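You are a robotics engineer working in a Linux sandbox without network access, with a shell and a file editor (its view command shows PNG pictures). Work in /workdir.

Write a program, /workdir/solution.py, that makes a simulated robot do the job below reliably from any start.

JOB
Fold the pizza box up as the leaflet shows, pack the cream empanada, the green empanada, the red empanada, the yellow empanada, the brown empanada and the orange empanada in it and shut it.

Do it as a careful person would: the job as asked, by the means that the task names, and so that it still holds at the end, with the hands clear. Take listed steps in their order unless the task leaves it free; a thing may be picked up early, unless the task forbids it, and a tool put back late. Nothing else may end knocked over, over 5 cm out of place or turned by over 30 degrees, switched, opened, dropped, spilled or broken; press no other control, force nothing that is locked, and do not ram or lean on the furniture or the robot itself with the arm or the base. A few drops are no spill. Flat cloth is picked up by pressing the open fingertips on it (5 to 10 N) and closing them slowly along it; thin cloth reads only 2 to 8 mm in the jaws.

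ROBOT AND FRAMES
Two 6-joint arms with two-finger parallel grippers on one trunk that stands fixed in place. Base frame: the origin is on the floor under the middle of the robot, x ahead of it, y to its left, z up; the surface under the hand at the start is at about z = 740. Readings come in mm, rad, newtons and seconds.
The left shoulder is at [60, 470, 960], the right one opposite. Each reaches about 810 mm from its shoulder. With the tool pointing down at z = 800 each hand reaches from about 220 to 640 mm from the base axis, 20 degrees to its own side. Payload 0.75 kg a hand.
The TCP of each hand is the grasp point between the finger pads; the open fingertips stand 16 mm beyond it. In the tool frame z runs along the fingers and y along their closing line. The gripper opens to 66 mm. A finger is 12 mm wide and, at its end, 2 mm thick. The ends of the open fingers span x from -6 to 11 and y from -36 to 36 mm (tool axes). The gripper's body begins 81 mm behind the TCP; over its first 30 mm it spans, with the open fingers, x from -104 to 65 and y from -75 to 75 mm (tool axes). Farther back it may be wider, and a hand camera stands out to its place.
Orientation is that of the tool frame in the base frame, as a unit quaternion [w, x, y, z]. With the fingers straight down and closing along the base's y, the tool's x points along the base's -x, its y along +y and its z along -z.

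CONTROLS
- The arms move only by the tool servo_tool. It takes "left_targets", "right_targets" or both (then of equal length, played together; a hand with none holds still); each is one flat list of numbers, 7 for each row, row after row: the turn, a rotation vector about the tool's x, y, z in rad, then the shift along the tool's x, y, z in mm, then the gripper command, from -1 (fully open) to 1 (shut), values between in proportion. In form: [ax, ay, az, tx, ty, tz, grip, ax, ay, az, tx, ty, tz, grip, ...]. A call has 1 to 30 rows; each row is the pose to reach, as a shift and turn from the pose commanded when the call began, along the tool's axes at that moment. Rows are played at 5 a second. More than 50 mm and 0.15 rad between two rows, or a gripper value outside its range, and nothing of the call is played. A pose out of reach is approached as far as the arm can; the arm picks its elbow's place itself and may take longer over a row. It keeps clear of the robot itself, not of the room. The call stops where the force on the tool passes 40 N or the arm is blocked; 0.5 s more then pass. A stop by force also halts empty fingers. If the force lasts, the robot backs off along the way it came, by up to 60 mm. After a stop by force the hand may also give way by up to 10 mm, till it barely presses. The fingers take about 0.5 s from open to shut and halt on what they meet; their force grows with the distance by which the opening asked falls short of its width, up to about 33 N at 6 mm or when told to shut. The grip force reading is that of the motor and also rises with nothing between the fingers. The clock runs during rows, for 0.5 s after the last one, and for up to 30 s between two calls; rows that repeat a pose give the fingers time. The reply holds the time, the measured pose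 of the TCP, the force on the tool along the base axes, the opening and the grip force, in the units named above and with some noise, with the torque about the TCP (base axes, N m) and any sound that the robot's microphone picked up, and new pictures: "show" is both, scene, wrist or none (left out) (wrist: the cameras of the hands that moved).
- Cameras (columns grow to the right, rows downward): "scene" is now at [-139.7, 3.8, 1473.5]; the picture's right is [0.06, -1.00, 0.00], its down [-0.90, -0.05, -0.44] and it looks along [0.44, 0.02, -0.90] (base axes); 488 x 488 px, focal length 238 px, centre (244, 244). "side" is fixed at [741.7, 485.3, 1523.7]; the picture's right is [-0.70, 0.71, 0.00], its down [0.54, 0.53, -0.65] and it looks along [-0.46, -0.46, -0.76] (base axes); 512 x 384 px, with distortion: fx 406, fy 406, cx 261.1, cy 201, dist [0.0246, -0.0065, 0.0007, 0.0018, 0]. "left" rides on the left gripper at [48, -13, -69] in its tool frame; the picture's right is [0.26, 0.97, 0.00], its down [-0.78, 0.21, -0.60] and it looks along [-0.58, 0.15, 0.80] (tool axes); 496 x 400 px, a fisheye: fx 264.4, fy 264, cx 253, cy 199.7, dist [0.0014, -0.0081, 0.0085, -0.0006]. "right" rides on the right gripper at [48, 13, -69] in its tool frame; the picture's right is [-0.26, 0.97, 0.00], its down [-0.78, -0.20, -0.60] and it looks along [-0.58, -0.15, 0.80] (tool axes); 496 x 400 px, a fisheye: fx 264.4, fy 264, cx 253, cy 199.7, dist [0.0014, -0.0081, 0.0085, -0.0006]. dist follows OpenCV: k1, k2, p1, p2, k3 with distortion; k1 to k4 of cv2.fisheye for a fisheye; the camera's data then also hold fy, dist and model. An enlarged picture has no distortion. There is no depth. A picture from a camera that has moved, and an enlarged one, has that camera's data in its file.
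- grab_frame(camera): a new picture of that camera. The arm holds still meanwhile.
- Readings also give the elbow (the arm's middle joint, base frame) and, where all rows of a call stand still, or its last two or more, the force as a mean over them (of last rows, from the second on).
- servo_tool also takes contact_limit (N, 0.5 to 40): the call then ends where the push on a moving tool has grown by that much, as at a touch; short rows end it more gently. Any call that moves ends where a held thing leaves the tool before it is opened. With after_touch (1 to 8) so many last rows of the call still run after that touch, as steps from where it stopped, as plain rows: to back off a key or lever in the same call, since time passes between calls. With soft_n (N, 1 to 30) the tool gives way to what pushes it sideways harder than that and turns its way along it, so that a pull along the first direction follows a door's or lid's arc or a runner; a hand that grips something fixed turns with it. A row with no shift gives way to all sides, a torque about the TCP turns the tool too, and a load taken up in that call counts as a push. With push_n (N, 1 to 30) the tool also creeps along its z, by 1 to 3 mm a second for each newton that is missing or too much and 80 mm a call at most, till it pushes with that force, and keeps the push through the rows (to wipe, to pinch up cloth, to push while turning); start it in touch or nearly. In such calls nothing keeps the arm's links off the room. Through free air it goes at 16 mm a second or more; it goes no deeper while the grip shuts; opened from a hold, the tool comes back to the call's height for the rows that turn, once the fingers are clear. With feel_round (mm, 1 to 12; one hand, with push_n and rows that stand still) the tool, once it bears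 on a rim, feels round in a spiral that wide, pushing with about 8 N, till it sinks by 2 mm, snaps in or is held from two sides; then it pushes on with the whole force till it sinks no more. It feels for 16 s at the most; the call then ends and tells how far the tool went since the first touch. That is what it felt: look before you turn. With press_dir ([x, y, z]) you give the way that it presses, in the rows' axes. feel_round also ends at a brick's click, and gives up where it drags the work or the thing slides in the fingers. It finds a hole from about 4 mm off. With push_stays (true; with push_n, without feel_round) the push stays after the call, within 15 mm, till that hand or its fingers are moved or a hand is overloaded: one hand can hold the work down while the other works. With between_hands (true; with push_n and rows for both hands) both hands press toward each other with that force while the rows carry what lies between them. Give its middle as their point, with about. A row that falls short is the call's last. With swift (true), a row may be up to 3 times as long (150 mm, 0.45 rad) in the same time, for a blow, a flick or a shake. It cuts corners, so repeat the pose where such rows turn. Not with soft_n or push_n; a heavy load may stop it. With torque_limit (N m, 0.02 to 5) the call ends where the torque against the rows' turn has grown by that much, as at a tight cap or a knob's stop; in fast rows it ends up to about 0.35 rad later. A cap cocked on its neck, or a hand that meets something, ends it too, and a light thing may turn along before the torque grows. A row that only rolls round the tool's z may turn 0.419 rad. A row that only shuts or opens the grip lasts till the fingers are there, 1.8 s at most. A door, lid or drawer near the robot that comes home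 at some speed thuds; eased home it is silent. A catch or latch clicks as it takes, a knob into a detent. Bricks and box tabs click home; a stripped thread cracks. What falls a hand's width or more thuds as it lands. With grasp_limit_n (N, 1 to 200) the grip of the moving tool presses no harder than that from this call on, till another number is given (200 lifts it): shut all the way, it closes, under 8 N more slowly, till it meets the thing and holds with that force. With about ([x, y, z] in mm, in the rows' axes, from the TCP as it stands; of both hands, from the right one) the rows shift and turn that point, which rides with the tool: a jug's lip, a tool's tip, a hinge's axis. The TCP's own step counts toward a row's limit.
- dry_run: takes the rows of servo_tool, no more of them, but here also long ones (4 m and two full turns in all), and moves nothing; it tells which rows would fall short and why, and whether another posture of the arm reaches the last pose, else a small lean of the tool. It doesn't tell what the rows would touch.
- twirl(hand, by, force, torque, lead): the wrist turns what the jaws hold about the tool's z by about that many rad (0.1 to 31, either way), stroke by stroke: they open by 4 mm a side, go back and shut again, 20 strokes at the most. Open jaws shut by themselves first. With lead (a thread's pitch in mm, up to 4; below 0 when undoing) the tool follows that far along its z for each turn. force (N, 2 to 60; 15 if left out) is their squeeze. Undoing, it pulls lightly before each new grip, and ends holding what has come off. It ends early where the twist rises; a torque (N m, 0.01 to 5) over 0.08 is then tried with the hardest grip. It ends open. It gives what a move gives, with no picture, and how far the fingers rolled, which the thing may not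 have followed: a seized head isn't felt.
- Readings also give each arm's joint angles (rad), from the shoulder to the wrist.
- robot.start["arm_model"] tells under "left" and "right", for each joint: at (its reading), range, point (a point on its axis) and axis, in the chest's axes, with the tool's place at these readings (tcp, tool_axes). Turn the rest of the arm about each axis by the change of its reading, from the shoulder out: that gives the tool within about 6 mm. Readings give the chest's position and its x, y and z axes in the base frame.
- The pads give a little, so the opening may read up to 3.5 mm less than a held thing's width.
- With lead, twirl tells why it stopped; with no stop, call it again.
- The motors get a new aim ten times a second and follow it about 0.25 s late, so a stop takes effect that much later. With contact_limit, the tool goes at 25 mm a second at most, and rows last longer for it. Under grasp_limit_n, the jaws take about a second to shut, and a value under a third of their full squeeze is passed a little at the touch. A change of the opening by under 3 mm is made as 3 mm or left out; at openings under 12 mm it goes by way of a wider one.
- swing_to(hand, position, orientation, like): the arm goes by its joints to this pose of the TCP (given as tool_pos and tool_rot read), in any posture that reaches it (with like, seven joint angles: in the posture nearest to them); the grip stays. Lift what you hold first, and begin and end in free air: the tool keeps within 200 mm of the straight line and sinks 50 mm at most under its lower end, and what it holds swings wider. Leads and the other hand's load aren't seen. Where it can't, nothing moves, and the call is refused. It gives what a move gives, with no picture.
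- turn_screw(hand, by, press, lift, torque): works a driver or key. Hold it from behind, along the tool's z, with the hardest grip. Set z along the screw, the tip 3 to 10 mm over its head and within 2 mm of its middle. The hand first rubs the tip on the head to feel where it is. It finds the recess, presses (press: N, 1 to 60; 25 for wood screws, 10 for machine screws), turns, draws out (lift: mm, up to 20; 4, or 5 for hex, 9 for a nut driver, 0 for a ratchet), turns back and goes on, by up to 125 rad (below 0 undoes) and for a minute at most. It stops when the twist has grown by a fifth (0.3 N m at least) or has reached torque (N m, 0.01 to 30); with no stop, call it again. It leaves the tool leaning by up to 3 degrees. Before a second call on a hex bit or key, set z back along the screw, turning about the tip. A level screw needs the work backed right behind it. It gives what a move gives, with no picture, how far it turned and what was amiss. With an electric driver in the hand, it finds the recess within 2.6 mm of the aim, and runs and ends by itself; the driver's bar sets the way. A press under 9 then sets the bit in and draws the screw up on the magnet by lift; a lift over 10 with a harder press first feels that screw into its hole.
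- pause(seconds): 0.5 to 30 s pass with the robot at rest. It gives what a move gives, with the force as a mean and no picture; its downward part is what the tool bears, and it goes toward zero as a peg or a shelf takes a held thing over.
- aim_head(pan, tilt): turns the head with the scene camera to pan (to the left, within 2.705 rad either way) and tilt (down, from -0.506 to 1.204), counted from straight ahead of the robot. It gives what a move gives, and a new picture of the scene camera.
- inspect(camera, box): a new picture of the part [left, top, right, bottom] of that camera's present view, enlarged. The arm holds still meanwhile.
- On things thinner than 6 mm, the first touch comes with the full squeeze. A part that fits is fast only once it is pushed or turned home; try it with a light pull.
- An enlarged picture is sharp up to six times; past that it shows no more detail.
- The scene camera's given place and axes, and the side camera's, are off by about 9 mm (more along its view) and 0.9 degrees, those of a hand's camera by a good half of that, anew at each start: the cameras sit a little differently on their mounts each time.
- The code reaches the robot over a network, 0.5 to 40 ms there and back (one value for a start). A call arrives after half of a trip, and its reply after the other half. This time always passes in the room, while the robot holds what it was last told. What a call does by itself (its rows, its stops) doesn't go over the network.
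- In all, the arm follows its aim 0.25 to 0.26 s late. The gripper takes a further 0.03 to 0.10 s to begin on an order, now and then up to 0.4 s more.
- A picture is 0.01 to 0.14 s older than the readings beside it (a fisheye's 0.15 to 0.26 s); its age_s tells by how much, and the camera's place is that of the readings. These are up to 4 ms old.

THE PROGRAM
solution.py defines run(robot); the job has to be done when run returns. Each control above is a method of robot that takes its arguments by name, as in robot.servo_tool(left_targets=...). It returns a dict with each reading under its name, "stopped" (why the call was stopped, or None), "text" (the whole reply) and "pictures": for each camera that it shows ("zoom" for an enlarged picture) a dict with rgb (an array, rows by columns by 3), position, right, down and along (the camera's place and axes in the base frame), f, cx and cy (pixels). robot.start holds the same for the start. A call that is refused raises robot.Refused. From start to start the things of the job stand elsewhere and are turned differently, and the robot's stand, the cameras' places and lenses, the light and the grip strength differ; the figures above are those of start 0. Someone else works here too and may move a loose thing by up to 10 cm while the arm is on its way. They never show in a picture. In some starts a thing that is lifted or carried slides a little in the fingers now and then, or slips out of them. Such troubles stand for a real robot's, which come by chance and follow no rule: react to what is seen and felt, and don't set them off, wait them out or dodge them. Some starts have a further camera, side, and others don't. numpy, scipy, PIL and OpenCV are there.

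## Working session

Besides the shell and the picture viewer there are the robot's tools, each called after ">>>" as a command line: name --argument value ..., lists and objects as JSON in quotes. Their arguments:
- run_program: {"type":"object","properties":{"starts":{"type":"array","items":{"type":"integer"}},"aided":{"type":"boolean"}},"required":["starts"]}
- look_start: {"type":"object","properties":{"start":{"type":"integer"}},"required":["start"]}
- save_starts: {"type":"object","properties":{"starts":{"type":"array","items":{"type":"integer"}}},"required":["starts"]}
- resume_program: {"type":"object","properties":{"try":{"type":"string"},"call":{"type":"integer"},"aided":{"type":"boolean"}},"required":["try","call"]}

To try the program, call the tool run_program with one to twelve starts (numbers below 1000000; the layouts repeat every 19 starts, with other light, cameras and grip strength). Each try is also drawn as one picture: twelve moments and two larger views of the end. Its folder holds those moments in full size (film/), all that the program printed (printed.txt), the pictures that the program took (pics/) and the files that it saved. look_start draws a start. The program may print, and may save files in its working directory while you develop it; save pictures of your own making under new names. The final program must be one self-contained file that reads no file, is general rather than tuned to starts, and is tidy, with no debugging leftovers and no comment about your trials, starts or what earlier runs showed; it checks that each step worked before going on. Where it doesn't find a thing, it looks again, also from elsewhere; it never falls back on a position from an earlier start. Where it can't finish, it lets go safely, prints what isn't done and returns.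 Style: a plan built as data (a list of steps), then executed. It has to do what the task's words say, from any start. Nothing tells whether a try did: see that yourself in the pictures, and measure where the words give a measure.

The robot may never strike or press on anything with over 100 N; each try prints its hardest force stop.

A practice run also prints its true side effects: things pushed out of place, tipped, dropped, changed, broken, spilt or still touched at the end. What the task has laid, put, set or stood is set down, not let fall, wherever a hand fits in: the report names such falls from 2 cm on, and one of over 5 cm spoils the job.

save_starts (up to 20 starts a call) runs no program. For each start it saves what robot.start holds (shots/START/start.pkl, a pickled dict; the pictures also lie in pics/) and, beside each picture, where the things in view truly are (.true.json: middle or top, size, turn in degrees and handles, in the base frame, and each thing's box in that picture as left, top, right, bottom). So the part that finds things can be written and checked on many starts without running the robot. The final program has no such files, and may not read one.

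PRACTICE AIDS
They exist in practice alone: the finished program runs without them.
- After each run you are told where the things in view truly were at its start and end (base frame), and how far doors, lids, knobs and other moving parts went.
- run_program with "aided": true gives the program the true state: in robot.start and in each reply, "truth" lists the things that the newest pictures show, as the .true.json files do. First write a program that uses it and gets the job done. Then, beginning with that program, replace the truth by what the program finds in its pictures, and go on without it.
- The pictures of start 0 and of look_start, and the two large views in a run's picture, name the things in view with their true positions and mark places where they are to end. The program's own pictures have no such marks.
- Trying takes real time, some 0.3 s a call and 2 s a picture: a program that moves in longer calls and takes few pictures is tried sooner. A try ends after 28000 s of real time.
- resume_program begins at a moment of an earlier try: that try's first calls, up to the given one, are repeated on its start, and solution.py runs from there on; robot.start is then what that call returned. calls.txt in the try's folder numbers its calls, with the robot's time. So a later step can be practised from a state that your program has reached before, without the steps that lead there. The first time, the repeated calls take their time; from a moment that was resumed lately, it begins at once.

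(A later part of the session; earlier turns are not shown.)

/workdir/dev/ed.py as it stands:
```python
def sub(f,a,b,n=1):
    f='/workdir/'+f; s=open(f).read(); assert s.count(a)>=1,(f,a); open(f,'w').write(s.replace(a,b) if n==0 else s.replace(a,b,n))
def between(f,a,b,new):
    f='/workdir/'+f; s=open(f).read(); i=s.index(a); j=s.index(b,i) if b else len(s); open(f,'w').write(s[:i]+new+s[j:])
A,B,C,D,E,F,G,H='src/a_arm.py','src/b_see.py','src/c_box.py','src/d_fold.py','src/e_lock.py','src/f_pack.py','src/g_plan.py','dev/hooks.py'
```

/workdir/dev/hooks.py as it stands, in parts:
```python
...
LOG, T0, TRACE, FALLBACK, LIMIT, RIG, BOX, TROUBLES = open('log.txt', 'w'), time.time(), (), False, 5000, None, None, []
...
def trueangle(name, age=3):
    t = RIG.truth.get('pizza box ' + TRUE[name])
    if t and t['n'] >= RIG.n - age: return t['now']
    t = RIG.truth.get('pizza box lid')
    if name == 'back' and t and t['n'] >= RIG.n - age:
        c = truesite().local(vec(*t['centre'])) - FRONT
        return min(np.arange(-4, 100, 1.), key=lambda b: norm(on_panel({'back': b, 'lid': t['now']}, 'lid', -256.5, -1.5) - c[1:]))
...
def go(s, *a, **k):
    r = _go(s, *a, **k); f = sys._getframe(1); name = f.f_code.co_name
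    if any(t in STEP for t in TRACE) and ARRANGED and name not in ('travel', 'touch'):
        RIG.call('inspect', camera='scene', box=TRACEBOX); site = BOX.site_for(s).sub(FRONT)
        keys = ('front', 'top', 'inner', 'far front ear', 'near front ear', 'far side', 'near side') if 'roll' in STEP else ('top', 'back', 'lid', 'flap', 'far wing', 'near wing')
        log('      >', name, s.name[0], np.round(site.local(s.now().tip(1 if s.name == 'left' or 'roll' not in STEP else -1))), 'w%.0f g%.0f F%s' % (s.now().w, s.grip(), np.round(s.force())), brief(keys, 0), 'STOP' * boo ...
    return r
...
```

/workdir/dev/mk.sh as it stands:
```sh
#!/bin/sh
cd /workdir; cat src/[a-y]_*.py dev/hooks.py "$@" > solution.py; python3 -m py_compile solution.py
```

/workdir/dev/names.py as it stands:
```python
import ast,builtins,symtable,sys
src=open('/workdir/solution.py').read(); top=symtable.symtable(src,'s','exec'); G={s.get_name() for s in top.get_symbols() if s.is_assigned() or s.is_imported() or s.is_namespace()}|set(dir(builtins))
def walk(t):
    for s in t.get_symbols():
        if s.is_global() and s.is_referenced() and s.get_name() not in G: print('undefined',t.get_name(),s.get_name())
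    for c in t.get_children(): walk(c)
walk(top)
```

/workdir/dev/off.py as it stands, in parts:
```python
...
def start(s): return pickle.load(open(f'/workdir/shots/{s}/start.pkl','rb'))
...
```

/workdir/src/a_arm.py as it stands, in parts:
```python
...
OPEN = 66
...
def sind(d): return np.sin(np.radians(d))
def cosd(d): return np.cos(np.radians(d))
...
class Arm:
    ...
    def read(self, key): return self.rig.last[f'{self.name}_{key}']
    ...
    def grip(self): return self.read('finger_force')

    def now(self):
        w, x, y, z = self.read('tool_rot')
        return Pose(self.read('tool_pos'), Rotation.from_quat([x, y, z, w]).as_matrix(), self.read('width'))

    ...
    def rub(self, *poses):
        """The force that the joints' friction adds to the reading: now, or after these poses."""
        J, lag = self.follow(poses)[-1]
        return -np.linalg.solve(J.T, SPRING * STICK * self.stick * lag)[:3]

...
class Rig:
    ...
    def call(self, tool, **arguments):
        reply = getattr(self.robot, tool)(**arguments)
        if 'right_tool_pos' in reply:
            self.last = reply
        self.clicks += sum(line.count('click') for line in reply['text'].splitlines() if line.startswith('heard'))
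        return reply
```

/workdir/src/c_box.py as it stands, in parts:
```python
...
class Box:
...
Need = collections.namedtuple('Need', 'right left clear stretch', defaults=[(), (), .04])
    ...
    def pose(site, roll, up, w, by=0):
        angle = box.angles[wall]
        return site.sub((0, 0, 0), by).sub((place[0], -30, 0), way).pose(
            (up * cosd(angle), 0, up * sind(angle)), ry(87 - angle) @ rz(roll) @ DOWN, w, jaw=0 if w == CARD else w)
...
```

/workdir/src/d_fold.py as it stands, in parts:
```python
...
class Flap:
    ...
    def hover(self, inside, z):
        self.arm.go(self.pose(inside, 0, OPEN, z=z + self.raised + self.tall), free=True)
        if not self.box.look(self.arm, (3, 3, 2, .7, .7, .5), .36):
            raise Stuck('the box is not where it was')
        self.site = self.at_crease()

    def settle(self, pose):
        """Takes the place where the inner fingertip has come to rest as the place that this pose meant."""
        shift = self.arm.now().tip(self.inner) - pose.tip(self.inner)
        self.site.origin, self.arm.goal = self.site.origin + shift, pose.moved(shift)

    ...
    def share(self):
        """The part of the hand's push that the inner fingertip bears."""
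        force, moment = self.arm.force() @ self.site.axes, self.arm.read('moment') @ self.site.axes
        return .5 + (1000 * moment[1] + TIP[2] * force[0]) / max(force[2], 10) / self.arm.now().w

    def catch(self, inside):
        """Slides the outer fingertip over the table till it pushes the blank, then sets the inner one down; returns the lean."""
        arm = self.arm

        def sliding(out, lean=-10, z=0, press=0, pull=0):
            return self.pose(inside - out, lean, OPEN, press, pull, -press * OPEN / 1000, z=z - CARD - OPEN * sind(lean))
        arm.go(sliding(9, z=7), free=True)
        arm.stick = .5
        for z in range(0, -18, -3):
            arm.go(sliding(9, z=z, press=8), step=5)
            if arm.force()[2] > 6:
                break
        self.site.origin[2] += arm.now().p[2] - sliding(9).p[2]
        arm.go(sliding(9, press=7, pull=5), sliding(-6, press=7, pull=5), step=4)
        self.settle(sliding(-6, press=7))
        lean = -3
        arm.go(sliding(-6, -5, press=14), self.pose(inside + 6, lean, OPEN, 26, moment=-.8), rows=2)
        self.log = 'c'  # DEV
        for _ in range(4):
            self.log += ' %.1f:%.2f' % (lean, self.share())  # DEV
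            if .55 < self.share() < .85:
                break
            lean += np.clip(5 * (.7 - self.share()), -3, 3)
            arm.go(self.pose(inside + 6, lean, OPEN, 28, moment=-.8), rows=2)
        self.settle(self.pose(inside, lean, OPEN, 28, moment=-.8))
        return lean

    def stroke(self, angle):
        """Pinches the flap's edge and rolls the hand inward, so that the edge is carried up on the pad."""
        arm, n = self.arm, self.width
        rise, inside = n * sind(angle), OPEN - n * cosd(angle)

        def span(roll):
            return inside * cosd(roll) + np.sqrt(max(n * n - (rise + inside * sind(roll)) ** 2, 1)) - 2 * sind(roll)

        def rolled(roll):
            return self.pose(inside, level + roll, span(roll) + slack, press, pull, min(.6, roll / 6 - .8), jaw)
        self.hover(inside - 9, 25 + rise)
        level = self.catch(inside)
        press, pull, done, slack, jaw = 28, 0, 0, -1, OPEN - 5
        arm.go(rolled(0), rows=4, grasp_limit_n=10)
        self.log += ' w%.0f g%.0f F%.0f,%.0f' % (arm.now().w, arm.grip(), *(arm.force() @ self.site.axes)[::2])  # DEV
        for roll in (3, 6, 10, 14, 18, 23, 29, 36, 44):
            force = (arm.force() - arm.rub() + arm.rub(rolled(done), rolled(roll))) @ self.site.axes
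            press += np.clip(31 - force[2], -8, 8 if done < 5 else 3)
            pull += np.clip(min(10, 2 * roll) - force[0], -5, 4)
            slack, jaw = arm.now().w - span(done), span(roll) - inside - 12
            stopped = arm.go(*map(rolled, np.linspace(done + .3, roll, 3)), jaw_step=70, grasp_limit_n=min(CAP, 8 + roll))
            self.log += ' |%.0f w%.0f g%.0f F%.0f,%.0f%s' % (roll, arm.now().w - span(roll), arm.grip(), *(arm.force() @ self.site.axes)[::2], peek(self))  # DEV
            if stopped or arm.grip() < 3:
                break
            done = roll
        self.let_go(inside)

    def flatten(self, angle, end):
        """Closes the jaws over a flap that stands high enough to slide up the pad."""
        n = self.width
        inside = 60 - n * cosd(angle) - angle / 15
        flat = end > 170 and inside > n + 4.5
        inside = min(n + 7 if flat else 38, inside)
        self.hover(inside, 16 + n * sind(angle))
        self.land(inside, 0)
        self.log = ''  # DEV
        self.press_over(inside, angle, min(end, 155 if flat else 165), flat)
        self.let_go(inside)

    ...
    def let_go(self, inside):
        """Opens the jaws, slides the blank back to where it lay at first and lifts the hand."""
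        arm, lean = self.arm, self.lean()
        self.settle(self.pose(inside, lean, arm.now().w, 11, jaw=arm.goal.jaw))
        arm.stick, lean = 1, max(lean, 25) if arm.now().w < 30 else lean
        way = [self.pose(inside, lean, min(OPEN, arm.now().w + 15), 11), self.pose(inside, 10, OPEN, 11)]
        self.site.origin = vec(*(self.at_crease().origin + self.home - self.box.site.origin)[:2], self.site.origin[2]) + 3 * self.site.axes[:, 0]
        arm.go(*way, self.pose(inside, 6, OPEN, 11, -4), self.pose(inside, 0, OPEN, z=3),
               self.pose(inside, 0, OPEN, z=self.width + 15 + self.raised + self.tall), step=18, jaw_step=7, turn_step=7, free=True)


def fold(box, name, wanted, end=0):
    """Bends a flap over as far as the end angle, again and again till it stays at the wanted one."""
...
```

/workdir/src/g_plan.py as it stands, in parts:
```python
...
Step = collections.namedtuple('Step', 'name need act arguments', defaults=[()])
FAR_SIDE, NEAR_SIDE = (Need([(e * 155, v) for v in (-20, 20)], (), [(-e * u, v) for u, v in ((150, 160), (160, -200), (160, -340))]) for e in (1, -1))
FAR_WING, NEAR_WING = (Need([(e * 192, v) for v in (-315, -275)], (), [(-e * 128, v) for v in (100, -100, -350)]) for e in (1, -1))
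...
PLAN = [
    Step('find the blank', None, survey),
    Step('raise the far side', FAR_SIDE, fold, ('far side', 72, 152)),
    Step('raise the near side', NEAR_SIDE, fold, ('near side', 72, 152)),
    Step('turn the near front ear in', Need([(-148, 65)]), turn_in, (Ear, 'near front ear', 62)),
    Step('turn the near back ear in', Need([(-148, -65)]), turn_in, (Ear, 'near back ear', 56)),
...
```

View /workdir/tmp/m.png

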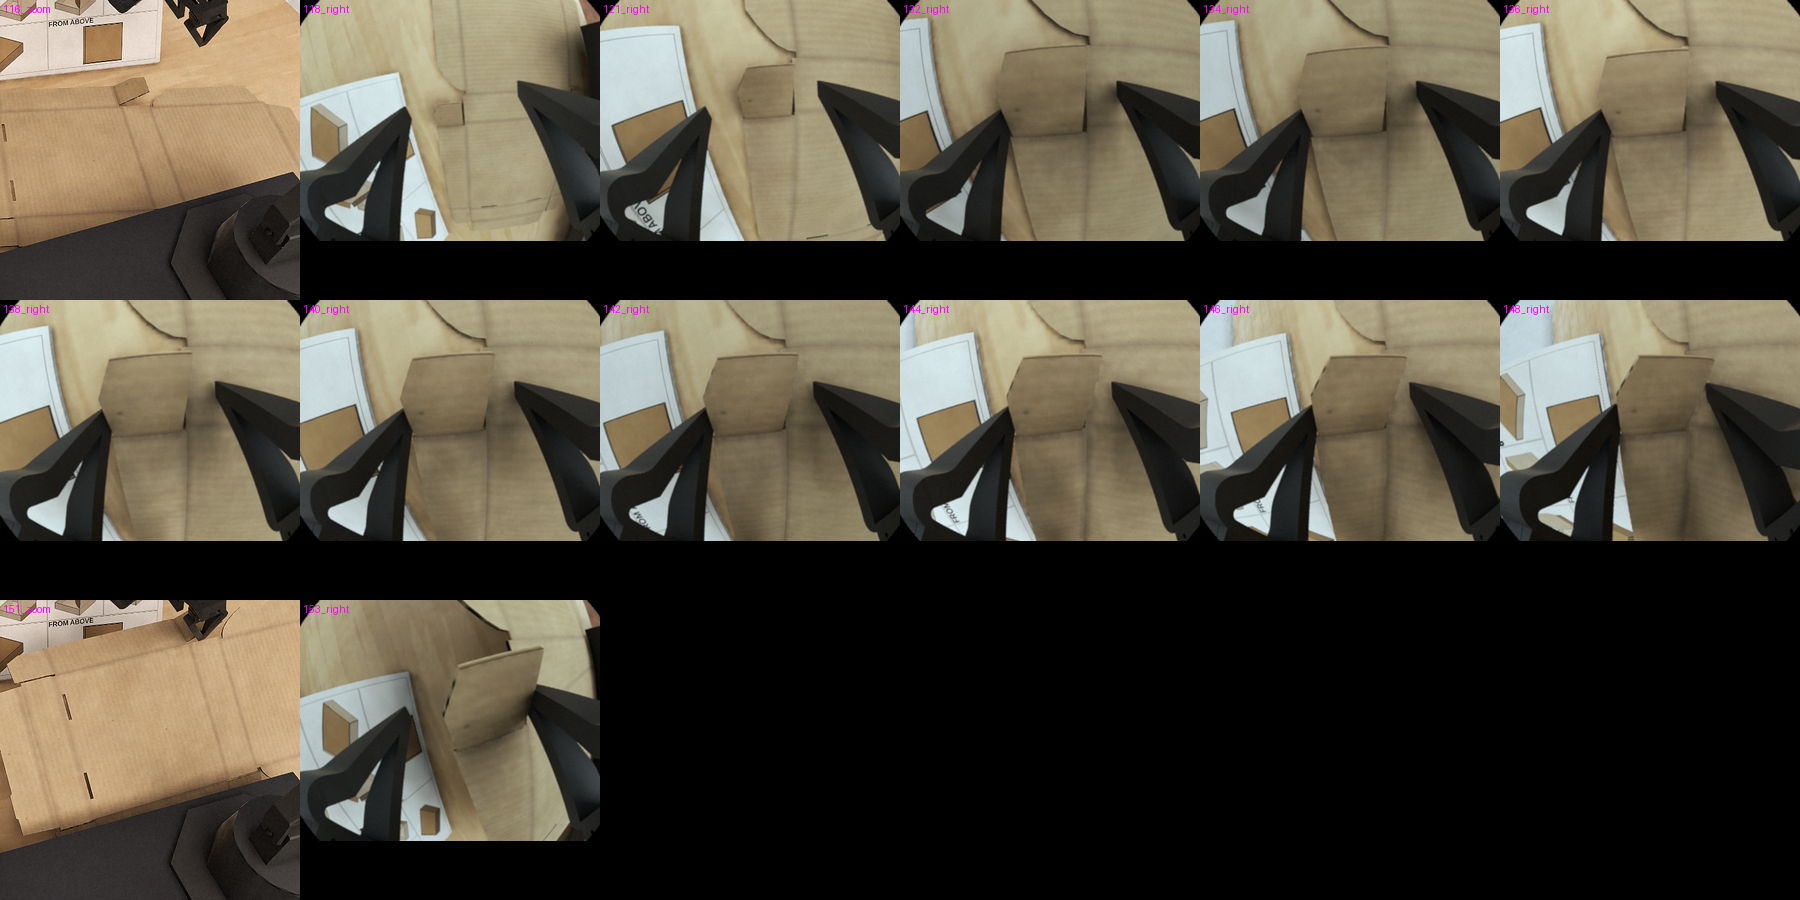

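```bash
cd /workdir && sed -n 1,12p runs/115_start23/log.txt | cut -c1-120; python3 - <<'E'
exec(open('dev/ed.py').read())
between(D,"        lean = -3\n        arm.go(sliding(-6, -5","    def flatten",'''        self.log = 'c'  # DEV
        arm.go(sliding(-6, -7, press=16), rows=2)
        for lean in np.arange(-5, 3, .7):
            arm.go(self.pose(inside + 6, lean, OPEN, 30, moment=-.8), rows=2)
            if self.share() > .45:
                break
        self.log += ' %.1f:%.2f' % (lean, self.share())  # DEV
        self.settle(self.pose(inside, lean, OPEN, 30, moment=-.8))
        return lean

    def stroke(self, angle):
        """Pinches the flap's edge and rolls the hand inward, so that the edge is carried up on the pad."""
        arm, n = self.arm, self.width
        rise, inside = n * sind(angle), OPEN - n * cosd(angle)

        def span(roll):
            return inside * cosd(roll) + np.sqrt(max(n * n - (rise + inside * sind(roll)) ** 2, 1)) - 2 * sind(roll)

        def rolled(roll, squeeze=14):
            w = span(roll) + slack
            return self.pose(inside + min(roll, 12 + roll / 4), level + roll, w, press, min(2 * roll, 12), min(.4, roll / 5 - .8), w - squeeze)
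        self.hover(inside - 9, 25 + rise)
        level = self.catch(inside)
        press, done, slack = 30, 0, -1
        CAP, ROLLS = variant(self)  # DEV
        arm.go(rolled(0, 5), rows=4, grasp_limit_n=11)
        self.log += ' w%.0f g%.0f F%.0f,%.0f' % (arm.now().w, arm.grip(), *(arm.force() @ self.site.axes)[::2])  # DEV
        for roll in ROLLS:
            force = (arm.force() - arm.rub() + arm.rub(rolled(done), rolled(roll))) @ self.site.axes
            press += np.clip(30 - force[2], -8, 7 if done < 5 else 3)
            slack = arm.now().w - span(done)
            stopped = arm.go(*map(rolled, np.linspace(done + .3, roll, 3)), jaw_step=70, grasp_limit_n=min(CAP, 9 + roll) if roll < 25 else 11)
            self.log += ' |%.0f w%.0f g%.0f F%.0f,%.0f%s' % (roll, arm.now().w - span(roll), arm.grip(), *(arm.force() @ self.site.axes)[::2], peek(self))  # DEV
            if stopped or arm.grip() < 3 or ('corner' in self.name and roll > 27):
                break
            done = roll
        self.let_go(inside)

''')
sub(D,"step=18, jaw_step=7, turn_step=7, free=True)","step=18, jaw_step=7, turn_step=7, free=True, grasp_limit_n=200)")
E
cat > dev/u3.py <<'E'
FALLBACK=True; LIMIT=1000; STROKES=3; K=0
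def peek(fl):
    RIG.call('grab_frame',camera='right'); return ' A'+'/'.join('%.0f'%(trueangle(n,0) or 0) for n in dict.fromkeys((fl.crease,fl.panel)))
def variant(fl):
    global K
    K+=1; cap=(13,16)[K%2]; fast=K//2%2; fl.log+=' CAP%d'%cap
    return cap, (4,10,22,30,42) if fast else (3,6,10,14,18,23,30,42)
def tryfold(box,*a):
    try: fold(box,*a)
    except Stuck as e:
        if 'stay' not in str(e): raise
def setup(robot):
    global K,STROKES
    K=n=int(re.findall(r'start(\d+)',os.getcwd())[-1])
    if n in (22,23,21):
        PLAN[1:]=[Step(k,need,tryfold,(k,7)) for k,need in (('far side',FAR_SIDE),('far wing',FAR_WING),('flap',Need([(-60,-405),(70,-405)])),('near wing',NEAR_WING),('near side',NEAR_SIDE),('inner',Need([(-50,214),(0,214)])))]
    else:
        STROKES=4
        PLAN[1:]=[Step(s+a[0],Need([(e*158,-135),(e*128,-175),(e*158,0)]),tryfold,(s+a[0],*a[1:])) for s,e in (('far ',1),('near ',-1)) for a in (('back ear',26),('corner',10),('side',72,152))]
E
sh dev/mk.sh dev/u3.py && python3 dev/names.py
```

```text
2 STEP find the blank  sim 1 real 5 [359 -200 -1 t0]
7    track 0.70  [ 370. -213.] -2 err [ 11.1 -13.5] -0.5
10    track 0.62  [ 362. -211.] -2 err [  3.5 -10.8] -0.6
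12    look right 0.64  [ 0.4  4.9 -0.9] [-4.4 -2.2  3.3]
15 STEP far side  sim 18 real 29 [359 -200 -1 t0]
15 arranged [ 362.9 -205.9   -1.6] strain 0.0 crowd 0.0
18    track 0.64  [ 363. -206.] -2 err [ 3.7 -5.6] -0.6
20    look right 0.55  [ 0.   4.5 -0.7] [-4.2 -1.4  3.2]
23    look right 0.35 WEAK [ 0.   4.5 -0.7] [-4.2 -1.4  3.2]
23 TROUBLE the box is not where it was
23 STEP far wing  sim 26 real 41 [359 -200 -1 t0]
23 arranged [ 362.7 -205.6   -1.6] strain 0.0 crowd 0.0
```

>>> run_program --starts '[21,22,23,32]' --aided true

```text
start 21: the program ran to its end; ended at 518 s after 454 calls; force stops 1, the hardest at 41 N; side effects: none; picture: runs/116_start21/film.png
truly, at the start (base frame, mm): pizza box middle [468.0, -434.0, 741.0], turned -177.0 degrees; empanada middle [375.0, 42.0, 754.0], turned -64.0 degrees; pizza box inside top [469.0, -436.0, 743.0], turned -177.0 degrees; empanada middle [338.0, 133.0, 754.0], turned -74.0 degrees; empanada middle [447.0, 70.0, 754.0], turned -71.0 degrees; empanada middle [411.0, 162.0, 754.0], turned -61.0 degrees; empanada middle [520.0, 100.0, 754.0], turned -63.0 degrees; empanada middle [483.0, 191.0, 754.0], turned -72.0 degrees; pizza box right front ear middle [335.0, -310.0, 741.0], turned to -0.0 degrees (shut 90.0, open 0.0); pizza box inner wall middle [457.0, -250.0, 741.0], turned to 0.0 degrees (shut 90.0, open 0.0); baking sheet middle [428.0, 116.0, 744.0], turned -68.0 degrees; pizza box wall top middle [459.0, -276.0, 741.0], turned to 0.0 degrees (shut 90.0, open 0.0); pizza box front wall middle [461.0, -304.0, 741.0], turned to -0.0 degrees (shut 90.0, open 0.0); pizza box right side middle [343.0, -442.0, 741.0], turned to 0.0 degrees (shut 90.0, open 0.0); pizza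 box left front ear middle [586.0, -295.0, 741.0], turned to -0.0 degrees (shut 90.0, open 0.0)
truly, at the end (base frame, mm): pizza box middle [429.0, -340.0, 742.0], turned -171.0 degrees; empanada middle [375.0, 42.0, 754.0], turned -64.0 degrees; pizza box inside top [429.0, -342.0, 743.0], turned -171.0 degrees; empanada middle [338.0, 133.0, 754.0], turned -74.0 degrees; empanada middle [447.0, 70.0, 754.0], turned -71.0 degrees; empanada middle [411.0, 162.0, 754.0], turned -61.0 degrees; empanada middle [520.0, 100.0, 754.0], turned -63.0 degrees; empanada middle [483.0, 191.0, 754.0], turned -72.0 degrees; pizza box right lid wing middle [353.0, -614.0, 742.0], turned to 0.5 degrees (shut 90.0, open 0.0); right succulent trough middle [535.0, 485.0, 798.0], turned -90.0 degrees; pizza box right back ear middle [325.0, -488.0, 742.0], turned to 0.1 degrees (shut 90.0, open 0.0); pizza box lid middle [468.0, -594.0, 741.0], turned to 0.0 degrees (shut 90.0, open 0.0); pizza box lid flap middle [486.0, -713.0, 746.0], turned to 14.3 degrees (shut 90.0, open 0.0); pizza box back wall middle [449.0, -470.0, 741.0], turned to 0.0 degrees (shut 90.0, open 0.0); pizza box right side middle [305.0, -359.0, 742.0], turned to 0.1 degrees (shut 90.0, open 0.0); pizza box left lid wing middle [583.0, -580.0, 742.0], turned to 0.1 degrees (shut 90.0, open 0.0)
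truly, parts that move: pizza box right front ear turns from 90 (shut) to 0 (open) degrees: -0 at the start, -0 to 0.1 on the way, 0 at the end; pizza box inner wall turns from 90 (shut) to 0 (open) degrees: 0 at the start, 0 to 51.8 on the way, 20.3 at the end; pizza box wall top turns from 90 (shut) to 0 (open) degrees: 0 at the start, -0.3 to 14.3 on the way, -0.3 at the end; pizza box front wall turns from 90 (shut) to 0 (open) degrees: -0 at the start, -0.1 to 0.2 on the way, -0 at the end; pizza box right side turns from 90 (shut) to 0 (open) degrees: 0 at the start, 0 to 11.7 on the way, 0.1 at the end; pizza box left front ear turns from 90 (shut) to 0 (open) degrees: -0 at the start, -0 to 0.1 on the way, 0.1 at the end; pizza box right back ear turns from 90 (shut) to 0 (open) degrees: 0 at the start, 0 to 0.1 on the way, 0.1 at the end; pizza box right lid wing turns from 90 (shut) to 0 (open) degrees: 0 at the start, 0 to 15.5 on the way, 0.5 at the end
0 troubles

start 22: the program ran to its end; ended at 415 s after 355 calls; force stops 0; side effects: none; picture: runs/116_start22/film.png
truly, at the start (base frame, mm): pizza box middle [418.0, -178.0, 742.0], turned -171.0 degrees; empanada middle [518.0, 296.0, 754.0], turned -158.0 degrees; pizza box inside top [418.0, -180.0, 743.0], turned -171.0 degrees; empanada middle [612.0, 326.0, 754.0], turned -168.0 degrees; empanada middle [542.0, 221.0, 754.0], turned -165.0 degrees; empanada middle [636.0, 252.0, 754.0], turned -155.0 degrees; empanada middle [566.0, 147.0, 754.0], turned -157.0 degrees; empanada middle [660.0, 177.0, 754.0], turned -166.0 degrees; pizza box right front ear middle [274.0, -66.0, 742.0], turned to -0.0 degrees (shut 90.0, open 0.0); pizza box front wall middle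 [399.0, -49.0, 742.0], turned to -0.0 degrees (shut 90.0, open 0.0); pizza box wall top middle [395.0, -22.0, 742.0], turned to 0.0 degrees (shut 90.0, open 0.0); pizza box right side middle [294.0, -197.0, 742.0], turned to -0.0 degrees (shut 90.0, open 0.0); pizza box inner wall middle [390.0, 5.0, 742.0], turned to 0.0 degrees (shut 90.0, open 0.0); pizza box left front ear middle [522.0, -29.0, 742.0], turned to -0.0 degrees (shut 90.0, open 0.0); pizza box left side middle [542.0, -160.0, 742.0], turned to -0.0 degrees (shut 90.0, open 0.0); pizza box right back ear middle [314.0, -326.0, 742.0], turned to -0.0 degrees (shut 90.0, open 0.0)
truly, at the end (base frame, mm): pizza box middle [457.0, -316.0, 742.0], turned 177.0 degrees; empanada middle [518.0, 296.0, 754.0], turned -158.0 degrees; pizza box inside top [457.0, -318.0, 743.0], turned 177.0 degrees; empanada middle [612.0, 326.0, 754.0], turned -168.0 degrees; empanada middle [542.0, 221.0, 754.0], turned -165.0 degrees; empanada middle [636.0, 252.0, 754.0], turned -155.0 degrees; empanada middle [566.0, 147.0, 754.0], turned -157.0 degrees; empanada middle [660.0, 177.0, 754.0], turned -166.0 degrees; pizza box right lid wing middle [330.0, -570.0, 750.0], turned to 27.4 degrees (shut 90.0, open 0.0); pizza box lid flap middle [437.0, -692.0, 747.0], turned to 15.6 degrees (shut 90.0, open 0.0); pizza box lid middle [444.0, -572.0, 741.0], turned to 0.0 degrees (shut 90.0, open 0.0); pizza box right back ear middle [327.0, -440.0, 752.0], turned to 0.1 degrees (shut 90.0, open 0.0); pizza box back wall middle [450.0, -447.0, 742.0], turned to -0.0 degrees (shut 90.0, open 0.0); pizza box left lid wing middle [556.0, -581.0, 752.0], turned to 35.2 degrees (shut 90.0, open 0.0); baking sheet middle [588.0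, 238.0, 744.0], turned -162.0 degrees; pizza box right side middle [334.0, -310.0, 752.0], turned to 26.8 degrees (shut 90.0, open 0.0)
truly, parts that move: pizza box right front ear turns from 90 (shut) to 0 (open) degrees: -0 at the start, -0 to 0.1 on the way, 0.1 at the end; pizza box front wall turns from 90 (shut) to 0 (open) degrees: -0 at the start, -0.1 to 0.7 on the way, -0 at the end; pizza box wall top turns from 90 (shut) to 0 (open) degrees: 0 at the start, -0.1 to 14.5 on the way, 0.2 at the end; pizza box right side turns from 90 (shut) to 0 (open) degrees: -0 at the start, -0 to 60.9 on the way, 26.8 at the end; pizza box inner wall turns from 90 (shut) to 0 (open) degrees: 0 at the start, 0 to 28.7 on the way, 18 at the end; pizza box left front ear turns from 90 (shut) to 0 (open) degrees: -0 at the start, -0 to -0 on the way, -0 at the end; pizza box left side turns from 90 (shut) to 0 (open) degrees: -0 at the start, -0 to 30.1 on the way, 11.4 at the end; pizza box right back ear turns from 90 (shut) to 0 (open) degrees: -0 at the start, -0 to 0.1 on the way, 0.1 at the end
0 troubles

start 23: the program ran to its end; ended at 598 s after 504 calls; force stops 5, the hardest at 42 N; side effects: none; picture: runs/116_start23/film.png
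truly, at the start (base frame, mm): pizza box middle [359.0, -200.0, 741.0], turned 179.0 degrees; empanada middle [427.0, 194.0, 754.0], turned -91.0 degrees; pizza box inside top [359.0, -201.0, 743.0], turned 179.0 degrees; empanada middle [436.0, 292.0, 754.0], turned -101.0 degrees; empanada middle [505.0, 187.0, 754.0], turned -98.0 degrees; empanada middle [514.0, 285.0, 754.0], turned -88.0 degrees; empanada middle [582.0, 179.0, 754.0], turned -90.0 degrees; empanada middle [592.0, 278.0, 754.0], turned -99.0 degrees; pizza box right front ear middle [234.0, -66.0, 741.0], turned to -0.0 degrees (shut 90.0, open 0.0); pizza box wall top middle [360.0, -42.0, 741.0], turned to 0.0 degrees (shut 90.0, open 0.0); pizza box inner wall middle [360.0, -15.0, 741.0], turned to 0.0 degrees (shut 90.0, open 0.0); pizza box front wall middle [360.0, -69.0, 741.0], turned to -0.0 degrees (shut 90.0, open 0.0); baking sheet middle [508.0, 236.0, 744.0], turned -95.0 degrees; pizza box right side middle [233.0, -199.0, 741.0], turned to 0.0 degrees (shut 90.0, open 0.0); pizza box left front ear middle [485.0, -69.0, 741.0], turned to -0.0 degrees (shut 90.0, open 0.0); pizza box left side middle [484.0, -201.0, 741.0], turned to 0.0 degrees (shut 90.0, open 0.0)
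truly, at the end (base frame, mm): pizza box middle [513.0, -394.0, 742.0], turned -176.0 degrees; empanada middle [427.0, 194.0, 754.0], turned -91.0 degrees; pizza box inside top [513.0, -395.0, 743.0], turned -176.0 degrees; empanada middle [436.0, 292.0, 754.0], turned -101.0 degrees; empanada middle [505.0, 187.0, 754.0], turned -98.0 degrees; empanada middle [514.0, 285.0, 754.0], turned -88.0 degrees; empanada middle [582.0, 179.0, 754.0], turned -90.0 degrees; empanada middle [592.0, 278.0, 754.0], turned -99.0 degrees; pizza box right lid wing middle [419.0, -661.0, 751.0], turned to 31.2 degrees (shut 90.0, open 0.0); pizza box right back ear middle [398.0, -532.0, 745.0], turned to 0.0 degrees (shut 90.0, open 0.0); pizza box right side middle [388.0, -403.0, 745.0], turned to 9.2 degrees (shut 90.0, open 0.0); baking sheet middle [508.0, 236.0, 744.0], turned -95.0 degrees; pizza box lid middle [531.0, -649.0, 741.0], turned to 0.0 degrees (shut 90.0, open 0.0); pizza box back wall middle [522.0, -524.0, 741.0], turned to 0.0 degrees (shut 90.0, open 0.0); pizza box lid flap middle [540.0, -767.0, 751.0], turned to 29.2 degrees (shut 90.0, open 0.0)
truly, parts that move: pizza box right front ear turns from 90 (shut) to 0 (open) degrees: -0 at the start, -0 to 0.1 on the way, 0 at the end; pizza box wall top turns from 90 (shut) to 0 (open) degrees: 0 at the start, 0 to 14.2 on the way, 0.6 at the end; pizza box inner wall turns from 90 (shut) to 0 (open) degrees: 0 at the start, 0 to 53.3 on the way, 22.6 at the end; pizza box front wall turns from 90 (shut) to 0 (open) degrees: -0 at the start, -0.1 to 0.2 on the way, -0.1 at the end; pizza box right side turns from 90 (shut) to 0 (open) degrees: 0 at the start, 0 to 29.3 on the way, 9.2 at the end; pizza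 box left front ear turns from 90 (shut) to 0 (open) degrees: -0 at the start, -0 to 0.1 on the way, 0.1 at the end; pizza box left side turns from 90 (shut) to 0 (open) degrees: 0 at the start, 0 to 13.2 on the way, 2.3 at the end; pizza box lid flap turns from 90 (shut) to 0 (open) degrees: 0 at the start, 0 to 67.6 on the way, 29.2 at the end
1 troubles

start 32: the program ran to its end; ended at 627 s after 523 calls; force stops 6, the hardest at 49 N; side effects: pz sheet was pushed out of place; pz box is still touched; pz box right side is still touched; picture: runs/116_start32/film.png
truly, at the start (base frame, mm): pizza box middle [342.0, -364.0, 741.0], turned 163.0 degrees; empanada middle [469.0, 148.0, 754.0], turned 176.0 degrees; pizza box inside top [342.0, -365.0, 743.0], turned 163.0 degrees; empanada middle [566.0, 135.0, 754.0], turned 166.0 degrees; empanada middle [458.0, 71.0, 754.0], turned 169.0 degrees; empanada middle [556.0, 57.0, 754.0], turned 179.0 degrees; empanada middle [447.0, -6.0, 754.0], turned 177.0 degrees; empanada middle [545.0, -20.0, 754.0], turned 168.0 degrees; pizza box leaflet middle [618.0, -408.0, 873.0], turned -97.0 degrees; pizza box left side middle [462.0, -400.0, 741.0], turned to 0.0 degrees (shut 90.0, open 0.0); pizza box left front ear middle [500.0, -273.0, 741.0], turned to -0.0 degrees (shut 90.0, open 0.0); baking sheet middle [507.0, 66.0, 744.0], turned 172.0 degrees; pizza box front wall middle [380.0, -238.0, 741.0], turned to -0.0 degrees (shut 90.0, open 0.0); pizza box wall top middle [388.0, -212.0, 741.0], turned to 0.0 degrees (shut 90.0, open 0.0); pizza box left back ear middle [425.0, -524.0, 741.0], turned to 0.0 degrees (shut 90.0, open 0.0); pizza box inner wall middle [395.0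, -186.0, 741.0], turned to 0.0 degrees (shut 90.0, open 0.0)
truly, at the end (base frame, mm): pizza box middle [461.0, -253.0, 741.0], turned 167.0 degrees; empanada middle [511.0, 197.0, 754.0], turned 178.0 degrees; pizza box inside top [460.0, -255.0, 743.0], turned 167.0 degrees; empanada middle [610.0, 186.0, 754.0], turned 168.0 degrees; empanada middle [503.0, 120.0, 754.0], turned 171.0 degrees; empanada middle [601.0, 108.0, 754.0], turned 180.0 degrees; empanada middle [494.0, 42.0, 754.0], turned 179.0 degrees; empanada middle [592.0, 31.0, 754.0], turned 169.0 degrees; pizza box right side middle [340.0, -226.0, 751.0], turned to 24.1 degrees (shut 90.0, open 0.0); pizza box right back ear middle [318.0, -350.0, 765.0], turned to 33.1 degrees (shut 90.0, open 0.0); pizza box right front ear middle [370.0, -97.0, 752.0], turned to 0.5 degrees (shut 90.0, open 0.0); pizza box back wall middle [432.0, -381.0, 742.0], turned to 0.0 degrees (shut 90.0, open 0.0); pizza box front wall middle [490.0, -126.0, 742.0], turned to 0.1 degrees (shut 90.0, open 0.0); pizza box wall top middle [496.0, -99.0, 742.0], turned to 0.1 degrees (shut 90.0, open 0.0); pizza box left side middle [567.0, -277.0, 764.0], turned to 71.5 degrees (shut 90.0, open 0.0); pizza box inner wall middle [502.0, -73.0, 742.0], turned to 0.1 degrees (shut 90.0, open 0.0)
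truly, parts that move: pizza box left side turns from 90 (shut) to 0 (open) degrees: 0 at the start, -0.1 to 140.4 on the way, 71.5 at the end; pizza box left front ear turns from 90 (shut) to 0 (open) degrees: -0 at the start, -7.8 to 0.1 on the way, -0.8 at the end; pizza box front wall turns from 90 (shut) to 0 (open) degrees: -0 at the start, -0 to 1.9 on the way, 0.1 at the end; pizza box wall top turns from 90 (shut) to 0 (open) degrees: 0 at the start, 0 to 0.3 on the way, 0.1 at the end; pizza box left back ear turns from 90 (shut) to 0 (open) degrees: 0 at the start, -7.9 to 54.4 on the way, 3.6 at the end; pizza box inner wall turns from 90 (shut) to 0 (open) degrees: 0 at the start, 0 to 0.1 on the way, 0.1 at the end; pizza box lid turns from 90 (shut) to 0 (open) degrees: 0 at the start, -0.2 to 0.1 on the way, -0 at the end; pizza box left lid wing turns from 90 (shut) to 0 (open) degrees: 0 at the start, 0 to 0.5 on the way, 0.5 at the end
enough at near side
0 troubles
```

```bash
cd /workdir && for s in 21 22 23 32; do echo == $s; grep -E "=>|TROUBLE|  !" runs/116_start$s/log.txt | sed 's/(the readings.*//; s/ \[[0-9]* -[0-9]* -*[0-9]* t0\]//' | cut -c1-290; done
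```

```text
== 21
47 far side c -2.2:1.21 CAP13 w65 g11 F10,22 |4 w-1 g11 F15,30 A6 |10 w-1 g11 F15,34 A12 |22 w-18 g0 F10,31 A0 => 1
70 far side c -2.2:1.08 CAP16 w65 g10 F10,21 |4 w-1 g11 F14,30 A5 |10 w-10 g0 F4,38 A0 => 1
98 far side c -2.2:1.09 CAP13 w65 g10 F8,22 |3 w-1 g10 F15,29 A4 |6 w-2 g11 F18,33 A8 |10 w-2 g11 F18,30 A13 |14 w-15 g0 F11,32 A0 => 1
147 far wing c -1.5:1.16 CAP16 w65 g10 F5,21 |3 w-1 g12 F15,24 A6 |6 w-1 g13 F21,32 A10 |10 w-16 g0 F11,35 A0 => 1
171 far wing c -1.5:1.14 CAP13 w64 g12 F2,25 |4 w-2 g11 F14,30 A8 |10 w-16 g0 F6,36 A0 => 1
196 far wing c -1.5:1.14 CAP16 w65 g10 F7,23 |4 w-1 g11 F16,29 A8 |10 w-17 g0 F11,36 A0 => 2
232 flap c -1.5:1.13 CAP13 w65 g10 F3,21 |3 w-1 g11 F11,26 A6 |6 w-1 g12 F17,33 A11 |10 w-1 g12 F14,31 A18 |14 w-1 g11 F14,30 A25 |18 w-1 g11 F13,30 A32 |23 w-15 g0 F9,25 A14 => 13 flap=14
280 near wing c -0.1:1.12 CAP16 w63 g12 F0,22 |3 w-3 g11 F8,28 A5 |6 w-3 g13 F15,33 A11 |10 w-19 g0 F9,25 A0 => 0 flap=14
304 near wing c -0.8:1.09 CAP13 w62 g5 F1,25 |4 w-5 g11 F11,28 A7 |10 w-20 g0 F7,28 A0 => 0 flap=14
333 near wing c -0.8:1.16 CAP16 w60 g1 F-3,16 |4 w-6 g11 F10,30 A7 |10 w-7 g15 F15,29 A16 |22 w-23 g0 F14,28 A0 => 0 flap=14
345    ! stopped in row 5 (right hand): the force on the tool passed its limit at 41 N 
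365 near side c -0.8:0.59 CAP13 w60 g1 F0,15 |3 w-8 g11 F8,24 A4 |6 w-8 g11 F12,32 A8 |10 w-23 g0 F5,20 A0 => 0 flap=14'
393 near side c -2.2:0.91 CAP16 w61 g3 F-0,19 |3 w-9 g11 F8,23 A4 |6 w-10 g14 F11,26 A7 |10 w-10 g13 F15,33 A12 |14 w-25 g0 F6,23 A0 => 0 flap=14'
417 near side c -1.5:0.51 CAP13 w60 g2 F-2,21 |4 w-6 g11 F10,28 A6 |10 w-21 g0 F3,22 A0 => 0 flap=14'
451 inner c -1.5:0.91 CAP16 w65 g11 F2,24 |4 w-1 g11 F11,31 A3/3 |10 w-1 g16 F16,29 A7/8 |22 w-2 g14 F15,31 A14/18 |30 w-3 g10 F13,28 A14/30 |42 w-6 g9 F11,24 A8/52 => 14 flap=14' inner=20
== 22
61 far side c -2.2:0.94 CAP16 w65 g9 F5,23 |4 w-2 g11 F14,28 A6 |10 w-2 g14 F16,32 A14 |22 w-2 g15 F16,32 A30 |30 w-20 g0 F10,28 A9 => 12 fs=9
95 far wing c -1.5:1.15 CAP13 w65 g12 F6,22 |3 w-1 g12 F15,27 A6 |6 w-1 g10 F18,32 A10 |10 w-1 g12 F18,30 A15 |14 w-1 g13 F18,30 A22 |18 w-17 g0 F8,35 A6 => 6 fs=9 fw=6
131 far wing c -1.5:1.14 CAP16 w65 g12 F6,21 |3 w-1 g12 F15,26 A11 |6 w-1 g15 F17,31 A16 |10 w-1 g16 F19,31 A22 |14 w-1 g16 F17,30 A29 |18 w-1 g16 F18,30 A36 |23 w-1 g14 F14,30 A44 |30 w-1 g9 F15,28 A56 |42 w-1 g10 F11,28 A75 => 29 fs=9 fw=36
162 flap c -2.9:0.95 CAP13 w65 g9 F0,20 |4 w-1 g11 F12,25 A7 |10 w-1 g12 F14,36 A17 |22 w-1 g13 F12,34 A36 |30 w-19 g0 F7,26 A16 => 13 fs=9' fw=35 flap=16
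209 near wing c -2.2:0.75 CAP16 w62 g8 F-2,17 |4 w-4 g12 F13,30 A7 |10 w-4 g14 F15,30 A15 |22 w-16 g0 F12,26 A3 => 1 fs=9' fw=35 nw=3 flap=16
243 near wing c -2.2:1.14 CAP13 w61 g3 F-2,16 |3 w-9 g10 F8,23 A8 |6 w-9 g12 F17,34 A13 |10 w-9 g13 F15,30 A18 |14 w-8 g11 F16,30 A24 |18 w-8 g11 F16,30 A30 |23 w-8 g12 F15,30 A37 |30 w-7 g10 F14,31 A46 |42 w-5 g9 F18,34 A63 => 27 fs=9' fw=35 nw=28 flap=16
278 near side c -2.9:1.04 CAP16 w64 g9 F1,24 |3 w-2 g10 F9,29 A5 |6 w-2 g16 F12,30 A8 |10 w-2 g14 F16,32 A14 |14 w-3 g14 F13,28 A18 |18 w-3 g16 F12,33 A24 |23 w-15 g0 F6,23 A6 => 6 fs=11 ns=6 fw=35' nw=28' flap=16'
305 near side c -2.9:0.71 CAP13 w63 g10 F1,21 |4 w-3 g12 F10,27 A13 |10 w-3 g13 F11,28 A20 |22 w-3 g13 F13,34 A36 |30 w-2 g9 F16,33 A47 |42 w-2 g9 F15,32 A61 => 26 fs=12 ns=27 fw=35' nw=28' flap=16'
352 inner c -1.5:1.03 CAP16 w65 g9 F7,22 |4 w-1 g12 F16,30 A3/3 |10 w-1 g14 F18,31 A7/7 |22 w-1 g16 F14,30 A14/16 |30 w-2 g9 F13,27 A14/27 |42 w-9 g0 F9,26 A0/21 => 14 fs=11 ns=27 fw=35' nw=28' flap=16' inner=18
== 23
47 far side c -2.2:1.15 CAP13 w65 g10 F7,22 |3 w-1 g10 F11,26 A4 |6 w-1 g12 F19,33 A8 |10 w-1 g13 F18,31 A13 |14 w-16 g0 F10,34 A0 => 1
65    ! stopped in row 3 (right hand): the force on the tool passed its limit at 40 N 
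71 far side c -2.2:1.12 CAP16 w65 g13 F6,21 |3 w-1 g12 F15,27 A4 |6 w0 g0 F-4,1 A1 => 1
96 far side c -2.2:1.15 CAP13 w66 g10 F5,20 |4 w-1 g11 F14,26 A5 |10 w-1 g12 F18,34 A13 |22 w-18 g0 F11,28 A2 => 6 fs=2
116    ! stopped in row 3 (right hand): the force on the tool passed its limit at 40 N 
122 far wing c -2.9:0.79 CAP16 w64 g11 F3,26 |4 w-2 g10 F14,26 A7 |10 w1 g0 F-2,1 A0 => 2 fs=2
146 far wing c -2.2:1.07 CAP13 w65 g9 F3,24 |3 w-1 g9 F10,26 A6 |6 w-1 g12 F18,30 A11 |10 w-13 g0 F10,32 A1 => 3 fs=2
175 far wing c -2.2:1.12 CAP16 w65 g9 F5,24 |3 w-1 g10 F12,27 A6 |6 w-1 g16 F18,31 A11 |10 w-1 g14 F17,31 A18 |14 w-1 g14 F17,30 A25 |18 w-15 g0 F12,30 A7 => 11 fs=2 fw=7
203 flap c -4.3:0.96 CAP13 w64 g11 F-0,30 |4 w-2 g13 F12,31 A7 |10 w-2 g12 F14,30 A15 |22 w-18 g0 F11,26 A0 => 1 fs=2' fw=7
220    ! stopped in row 3 (right hand): the force on the tool passed its limit at 42 N 
226 flap c -3.6:1.07 CAP16 w65 g12 F-1,18 |4 w-1 g11 F11,23 A7 |10 w1 g0 F1,8 A0 => 1 fs=2' fw=7
261 flap c -3.6:1.08 CAP13 w65 g12 F1,22 |3 w-1 g11 F9,25 A5 |6 w-2 g12 F14,29 A10 |10 w-2 g13 F12,27 A16 |14 w-1 g10 F14,31 A22 |18 w-1 g11 F14,32 A28 |23 w-1 g13 F13,32 A36 |30 w-1 g10 F15,36 A48 |42 w-1 g8 F14,35 A68 => 26 fs=2' fw=7 flap=29
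330 near wing c -0.8:0.52 CAP16 w64 g12 F2,24 |3 w-2 g10 F10,30 A6 |6 w-2 g15 F15,30 A10 |10 w-2 g16 F17,31 A15 |14 w-14 g0 F9,26 A3 => 1 fw=7 nw=3 flap=29
356    ! stopped in row 2 (right hand): the held thing left the tool; the commanded pose is now the measured one
362 near wing c -0.8:0.58 CAP13 w63 g10 F1,23 |4 w-3 g12 F12,31 A10 |10 w-3 g12 F17,31 A19 |22 w-3 g13 F17,34 A37 |30 w-2 g9 F17,33 A50 |42 w-2 g9 F18,34 A68 => 30 fw=7 nw=31 flap=29
375    ! stopped in row 2 (right hand): the force on the tool passed its limit at 40 N 
391 near side c -2.2:1.03 CAP16 w60 g3 F-2,15 |4 w-8 g12 F13,30 A6 |10 w-9 g14 F11,22 A12 |22 w-23 g0 F4,23 A1 => 0 fw=7' nw=31' flap=29'
416    ! stopped in row 3 (right hand): the force on the tool passed its limit at 40 N 
422 near side c -2.9:1.07 CAP13 w61 g2 F-2,19 |3 w-6 g10 F11,32 A6 |6 w-7 g12 F13,28 A9 |10 w-6 g11 F19,34 A15 |14 w-7 g11 F12,26 A18 |18 w-7 g12 F16,31 A23 |23 w-6 g10 F18,32 A29 |30 w-3 g0 F-2,0 A9 => 8 ns=9 fw=7' nw=31' flap=29'
461 inner c -1.5:1.08 CAP16 w66 g9 F4,21 |3 w-1 g10 F13,27 A2/2 |6 w-1 g12 F17,31 A4/4 |10 w-1 g16 F16,30 A7/7 |14 w-1 g14 F16,31 A9/9 |18 w-1 g16 F15,29 A12/12 |23 w-1 g14 F15,31 A14/16 |30 w-1 g8 F14,31 A14/26 |42 w-18 g0 F9,21 A0/7 => 4 fs=2 ns=9 fw=7' nw=31' flap=29' inner=7
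486    ! stopped in row 2 (right hand): the held thing left the tool; the commanded pose is now the measured one
492 TROUBLE the box is not where it was
== 32
44 far back ear c -0.1:0.66 CAP16 w64 g9 F-1,26 |3 w-16 g0 F4,19 A0 => 1
64    ! stopped in row 3 (right hand): the force on the tool passed its limit at 40 N 
70 far back ear c -2.2:1.13 CAP13 w63 g10 F-1,19 |4 w-3 g12 F11,31 A5 |10 w-4 g12 F11,28 A12 |22 w-3 g11 F13,35 A24 |30 w-1 g0 F-1,4 A9 => 7 fbe=8
98 far back ear c -2.2:1.15 CAP16 w62 g8 F-1,25 |4 w-4 g11 F11,27 A12 |10 w-5 g14 F13,34 A19 |22 w-5 g14 F14,33 A32 |30 w-4 g10 F14,33 A41 |42 w-3 g9 F15,35 A54 => 18 fbe=18
121 far back ear c -2.2:0.93 CAP13 w65 g10 F1,20 |3 w-2 g10 F6,24 A25 |6 w-16 g0 F8,27 A53 => 24 fbe=25
172    ! stopped in row 2 (right hand): the force on the tool passed its limit at 49 N 
178 far corner c -2.2:0.73 CAP16 w65 g11 F3,21 |3 w-1 g10 F12,28 A6/20 |6 w-1 g14 F15,30 A9/21 |10 w-1 g14 F16,33 A15/23 |14 w-1 g14 F15,29 A20/25 |18 w-1 g14 F18,27 A26/26 |23 w-1 g15 F16,30 A32/28 |30 w-1 g9 F16,32 A42/29 => 34 fs=17 fbe=25
222    ! stopped in row 2 (right hand): the force on the tool passed its limit at 43 N 
228 far side c -0.8:1.12 CAP13 w65 g12 F1,19 |4 w-1 g12 F12,28 A23 |10 w-1 g11 F13,33 A31 |22 w-1 g11 F15,30 A48 |30 w-1 g12 F14,31 A60 |42 w-2 g9 F8,31 A74 => 30 fs=34 fbe=25
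242 far side flatten to 152 d17 w11/9 g11 F0,31 => 51 fs=56 fbe=23
254 far side flatten to 152 d27 w13/14 g0 F5,25 => 64 fs=68 fbe=11
266 far side flatten to 152 d35 w19/18 g9 F4,23 => 72 fs=75 fbe=3
329 near back ear c -2.2:0.68 CAP16 w65 g12 F1,23 |4 w-1 g11 F14,32 A5 |10 w-2 g15 F17,33 A12 |22 w-2 g15 F17,35 A25 |30 w-2 g10 F18,34 A34 |42 w-2 g9 F16,32 A48 => 19 fs=74' fbe=3 nbe=14
360    ! stopped in row 2 (right hand): the force on the tool passed its limit at 48 N 
366 near back ear c -2.2:1.10 CAP13 w64 g10 F2,22 |3 w-1 g12 F10,28 A20 |6 w-1 g12 F14,35 A24 |10 w-2 g11 F11,28 A28 |14 w-2 g12 F14,32 A34 |18 w-2 g13 F16,33 A38 |23 w-2 g12 F17,33 A45 |30 w-1 g12 F18,34 A54 |42 w-1 g12 F17,33 A69 => 35 fs=74' fbe=3 nbe=34
430    ! stopped in row 2 (right hand): the force on the tool passed its limit at 43 N 
436 near corner c -1.5:0.66 CAP16 w64 g9 F2,24 |3 w-2 g11 F11,32 A5/31 |6 w1 g0 F2,7 A1/32 => 24 fs=75' fbe=3 nbe=31
462 near corner c -2.2:1.08 CAP13 w62 g7 F1,19 |4 w-4 g12 F13,29 A7/28 |10 w-3 g10 F16,32 A14/30 |22 w-2 g10 F17,33 A30/32 |30 w-0 g9 F16,32 A40/32 => 38 fs=72' ns=14 fbe=4 nbe=33
500    ! stopped in row 5 (right hand): the force on the tool passed its limit at 40 N 
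506 near side c -1.5:1.10 CAP16 w64 g9 F1,22 |4 w-2 g10 F10,29 A21 |10 w-2 g14 F9,26 A29 |22 w-1 g0 F-2,-1 A16 => 16 fs=72 ns=16 fbe=4 nbe=33
```

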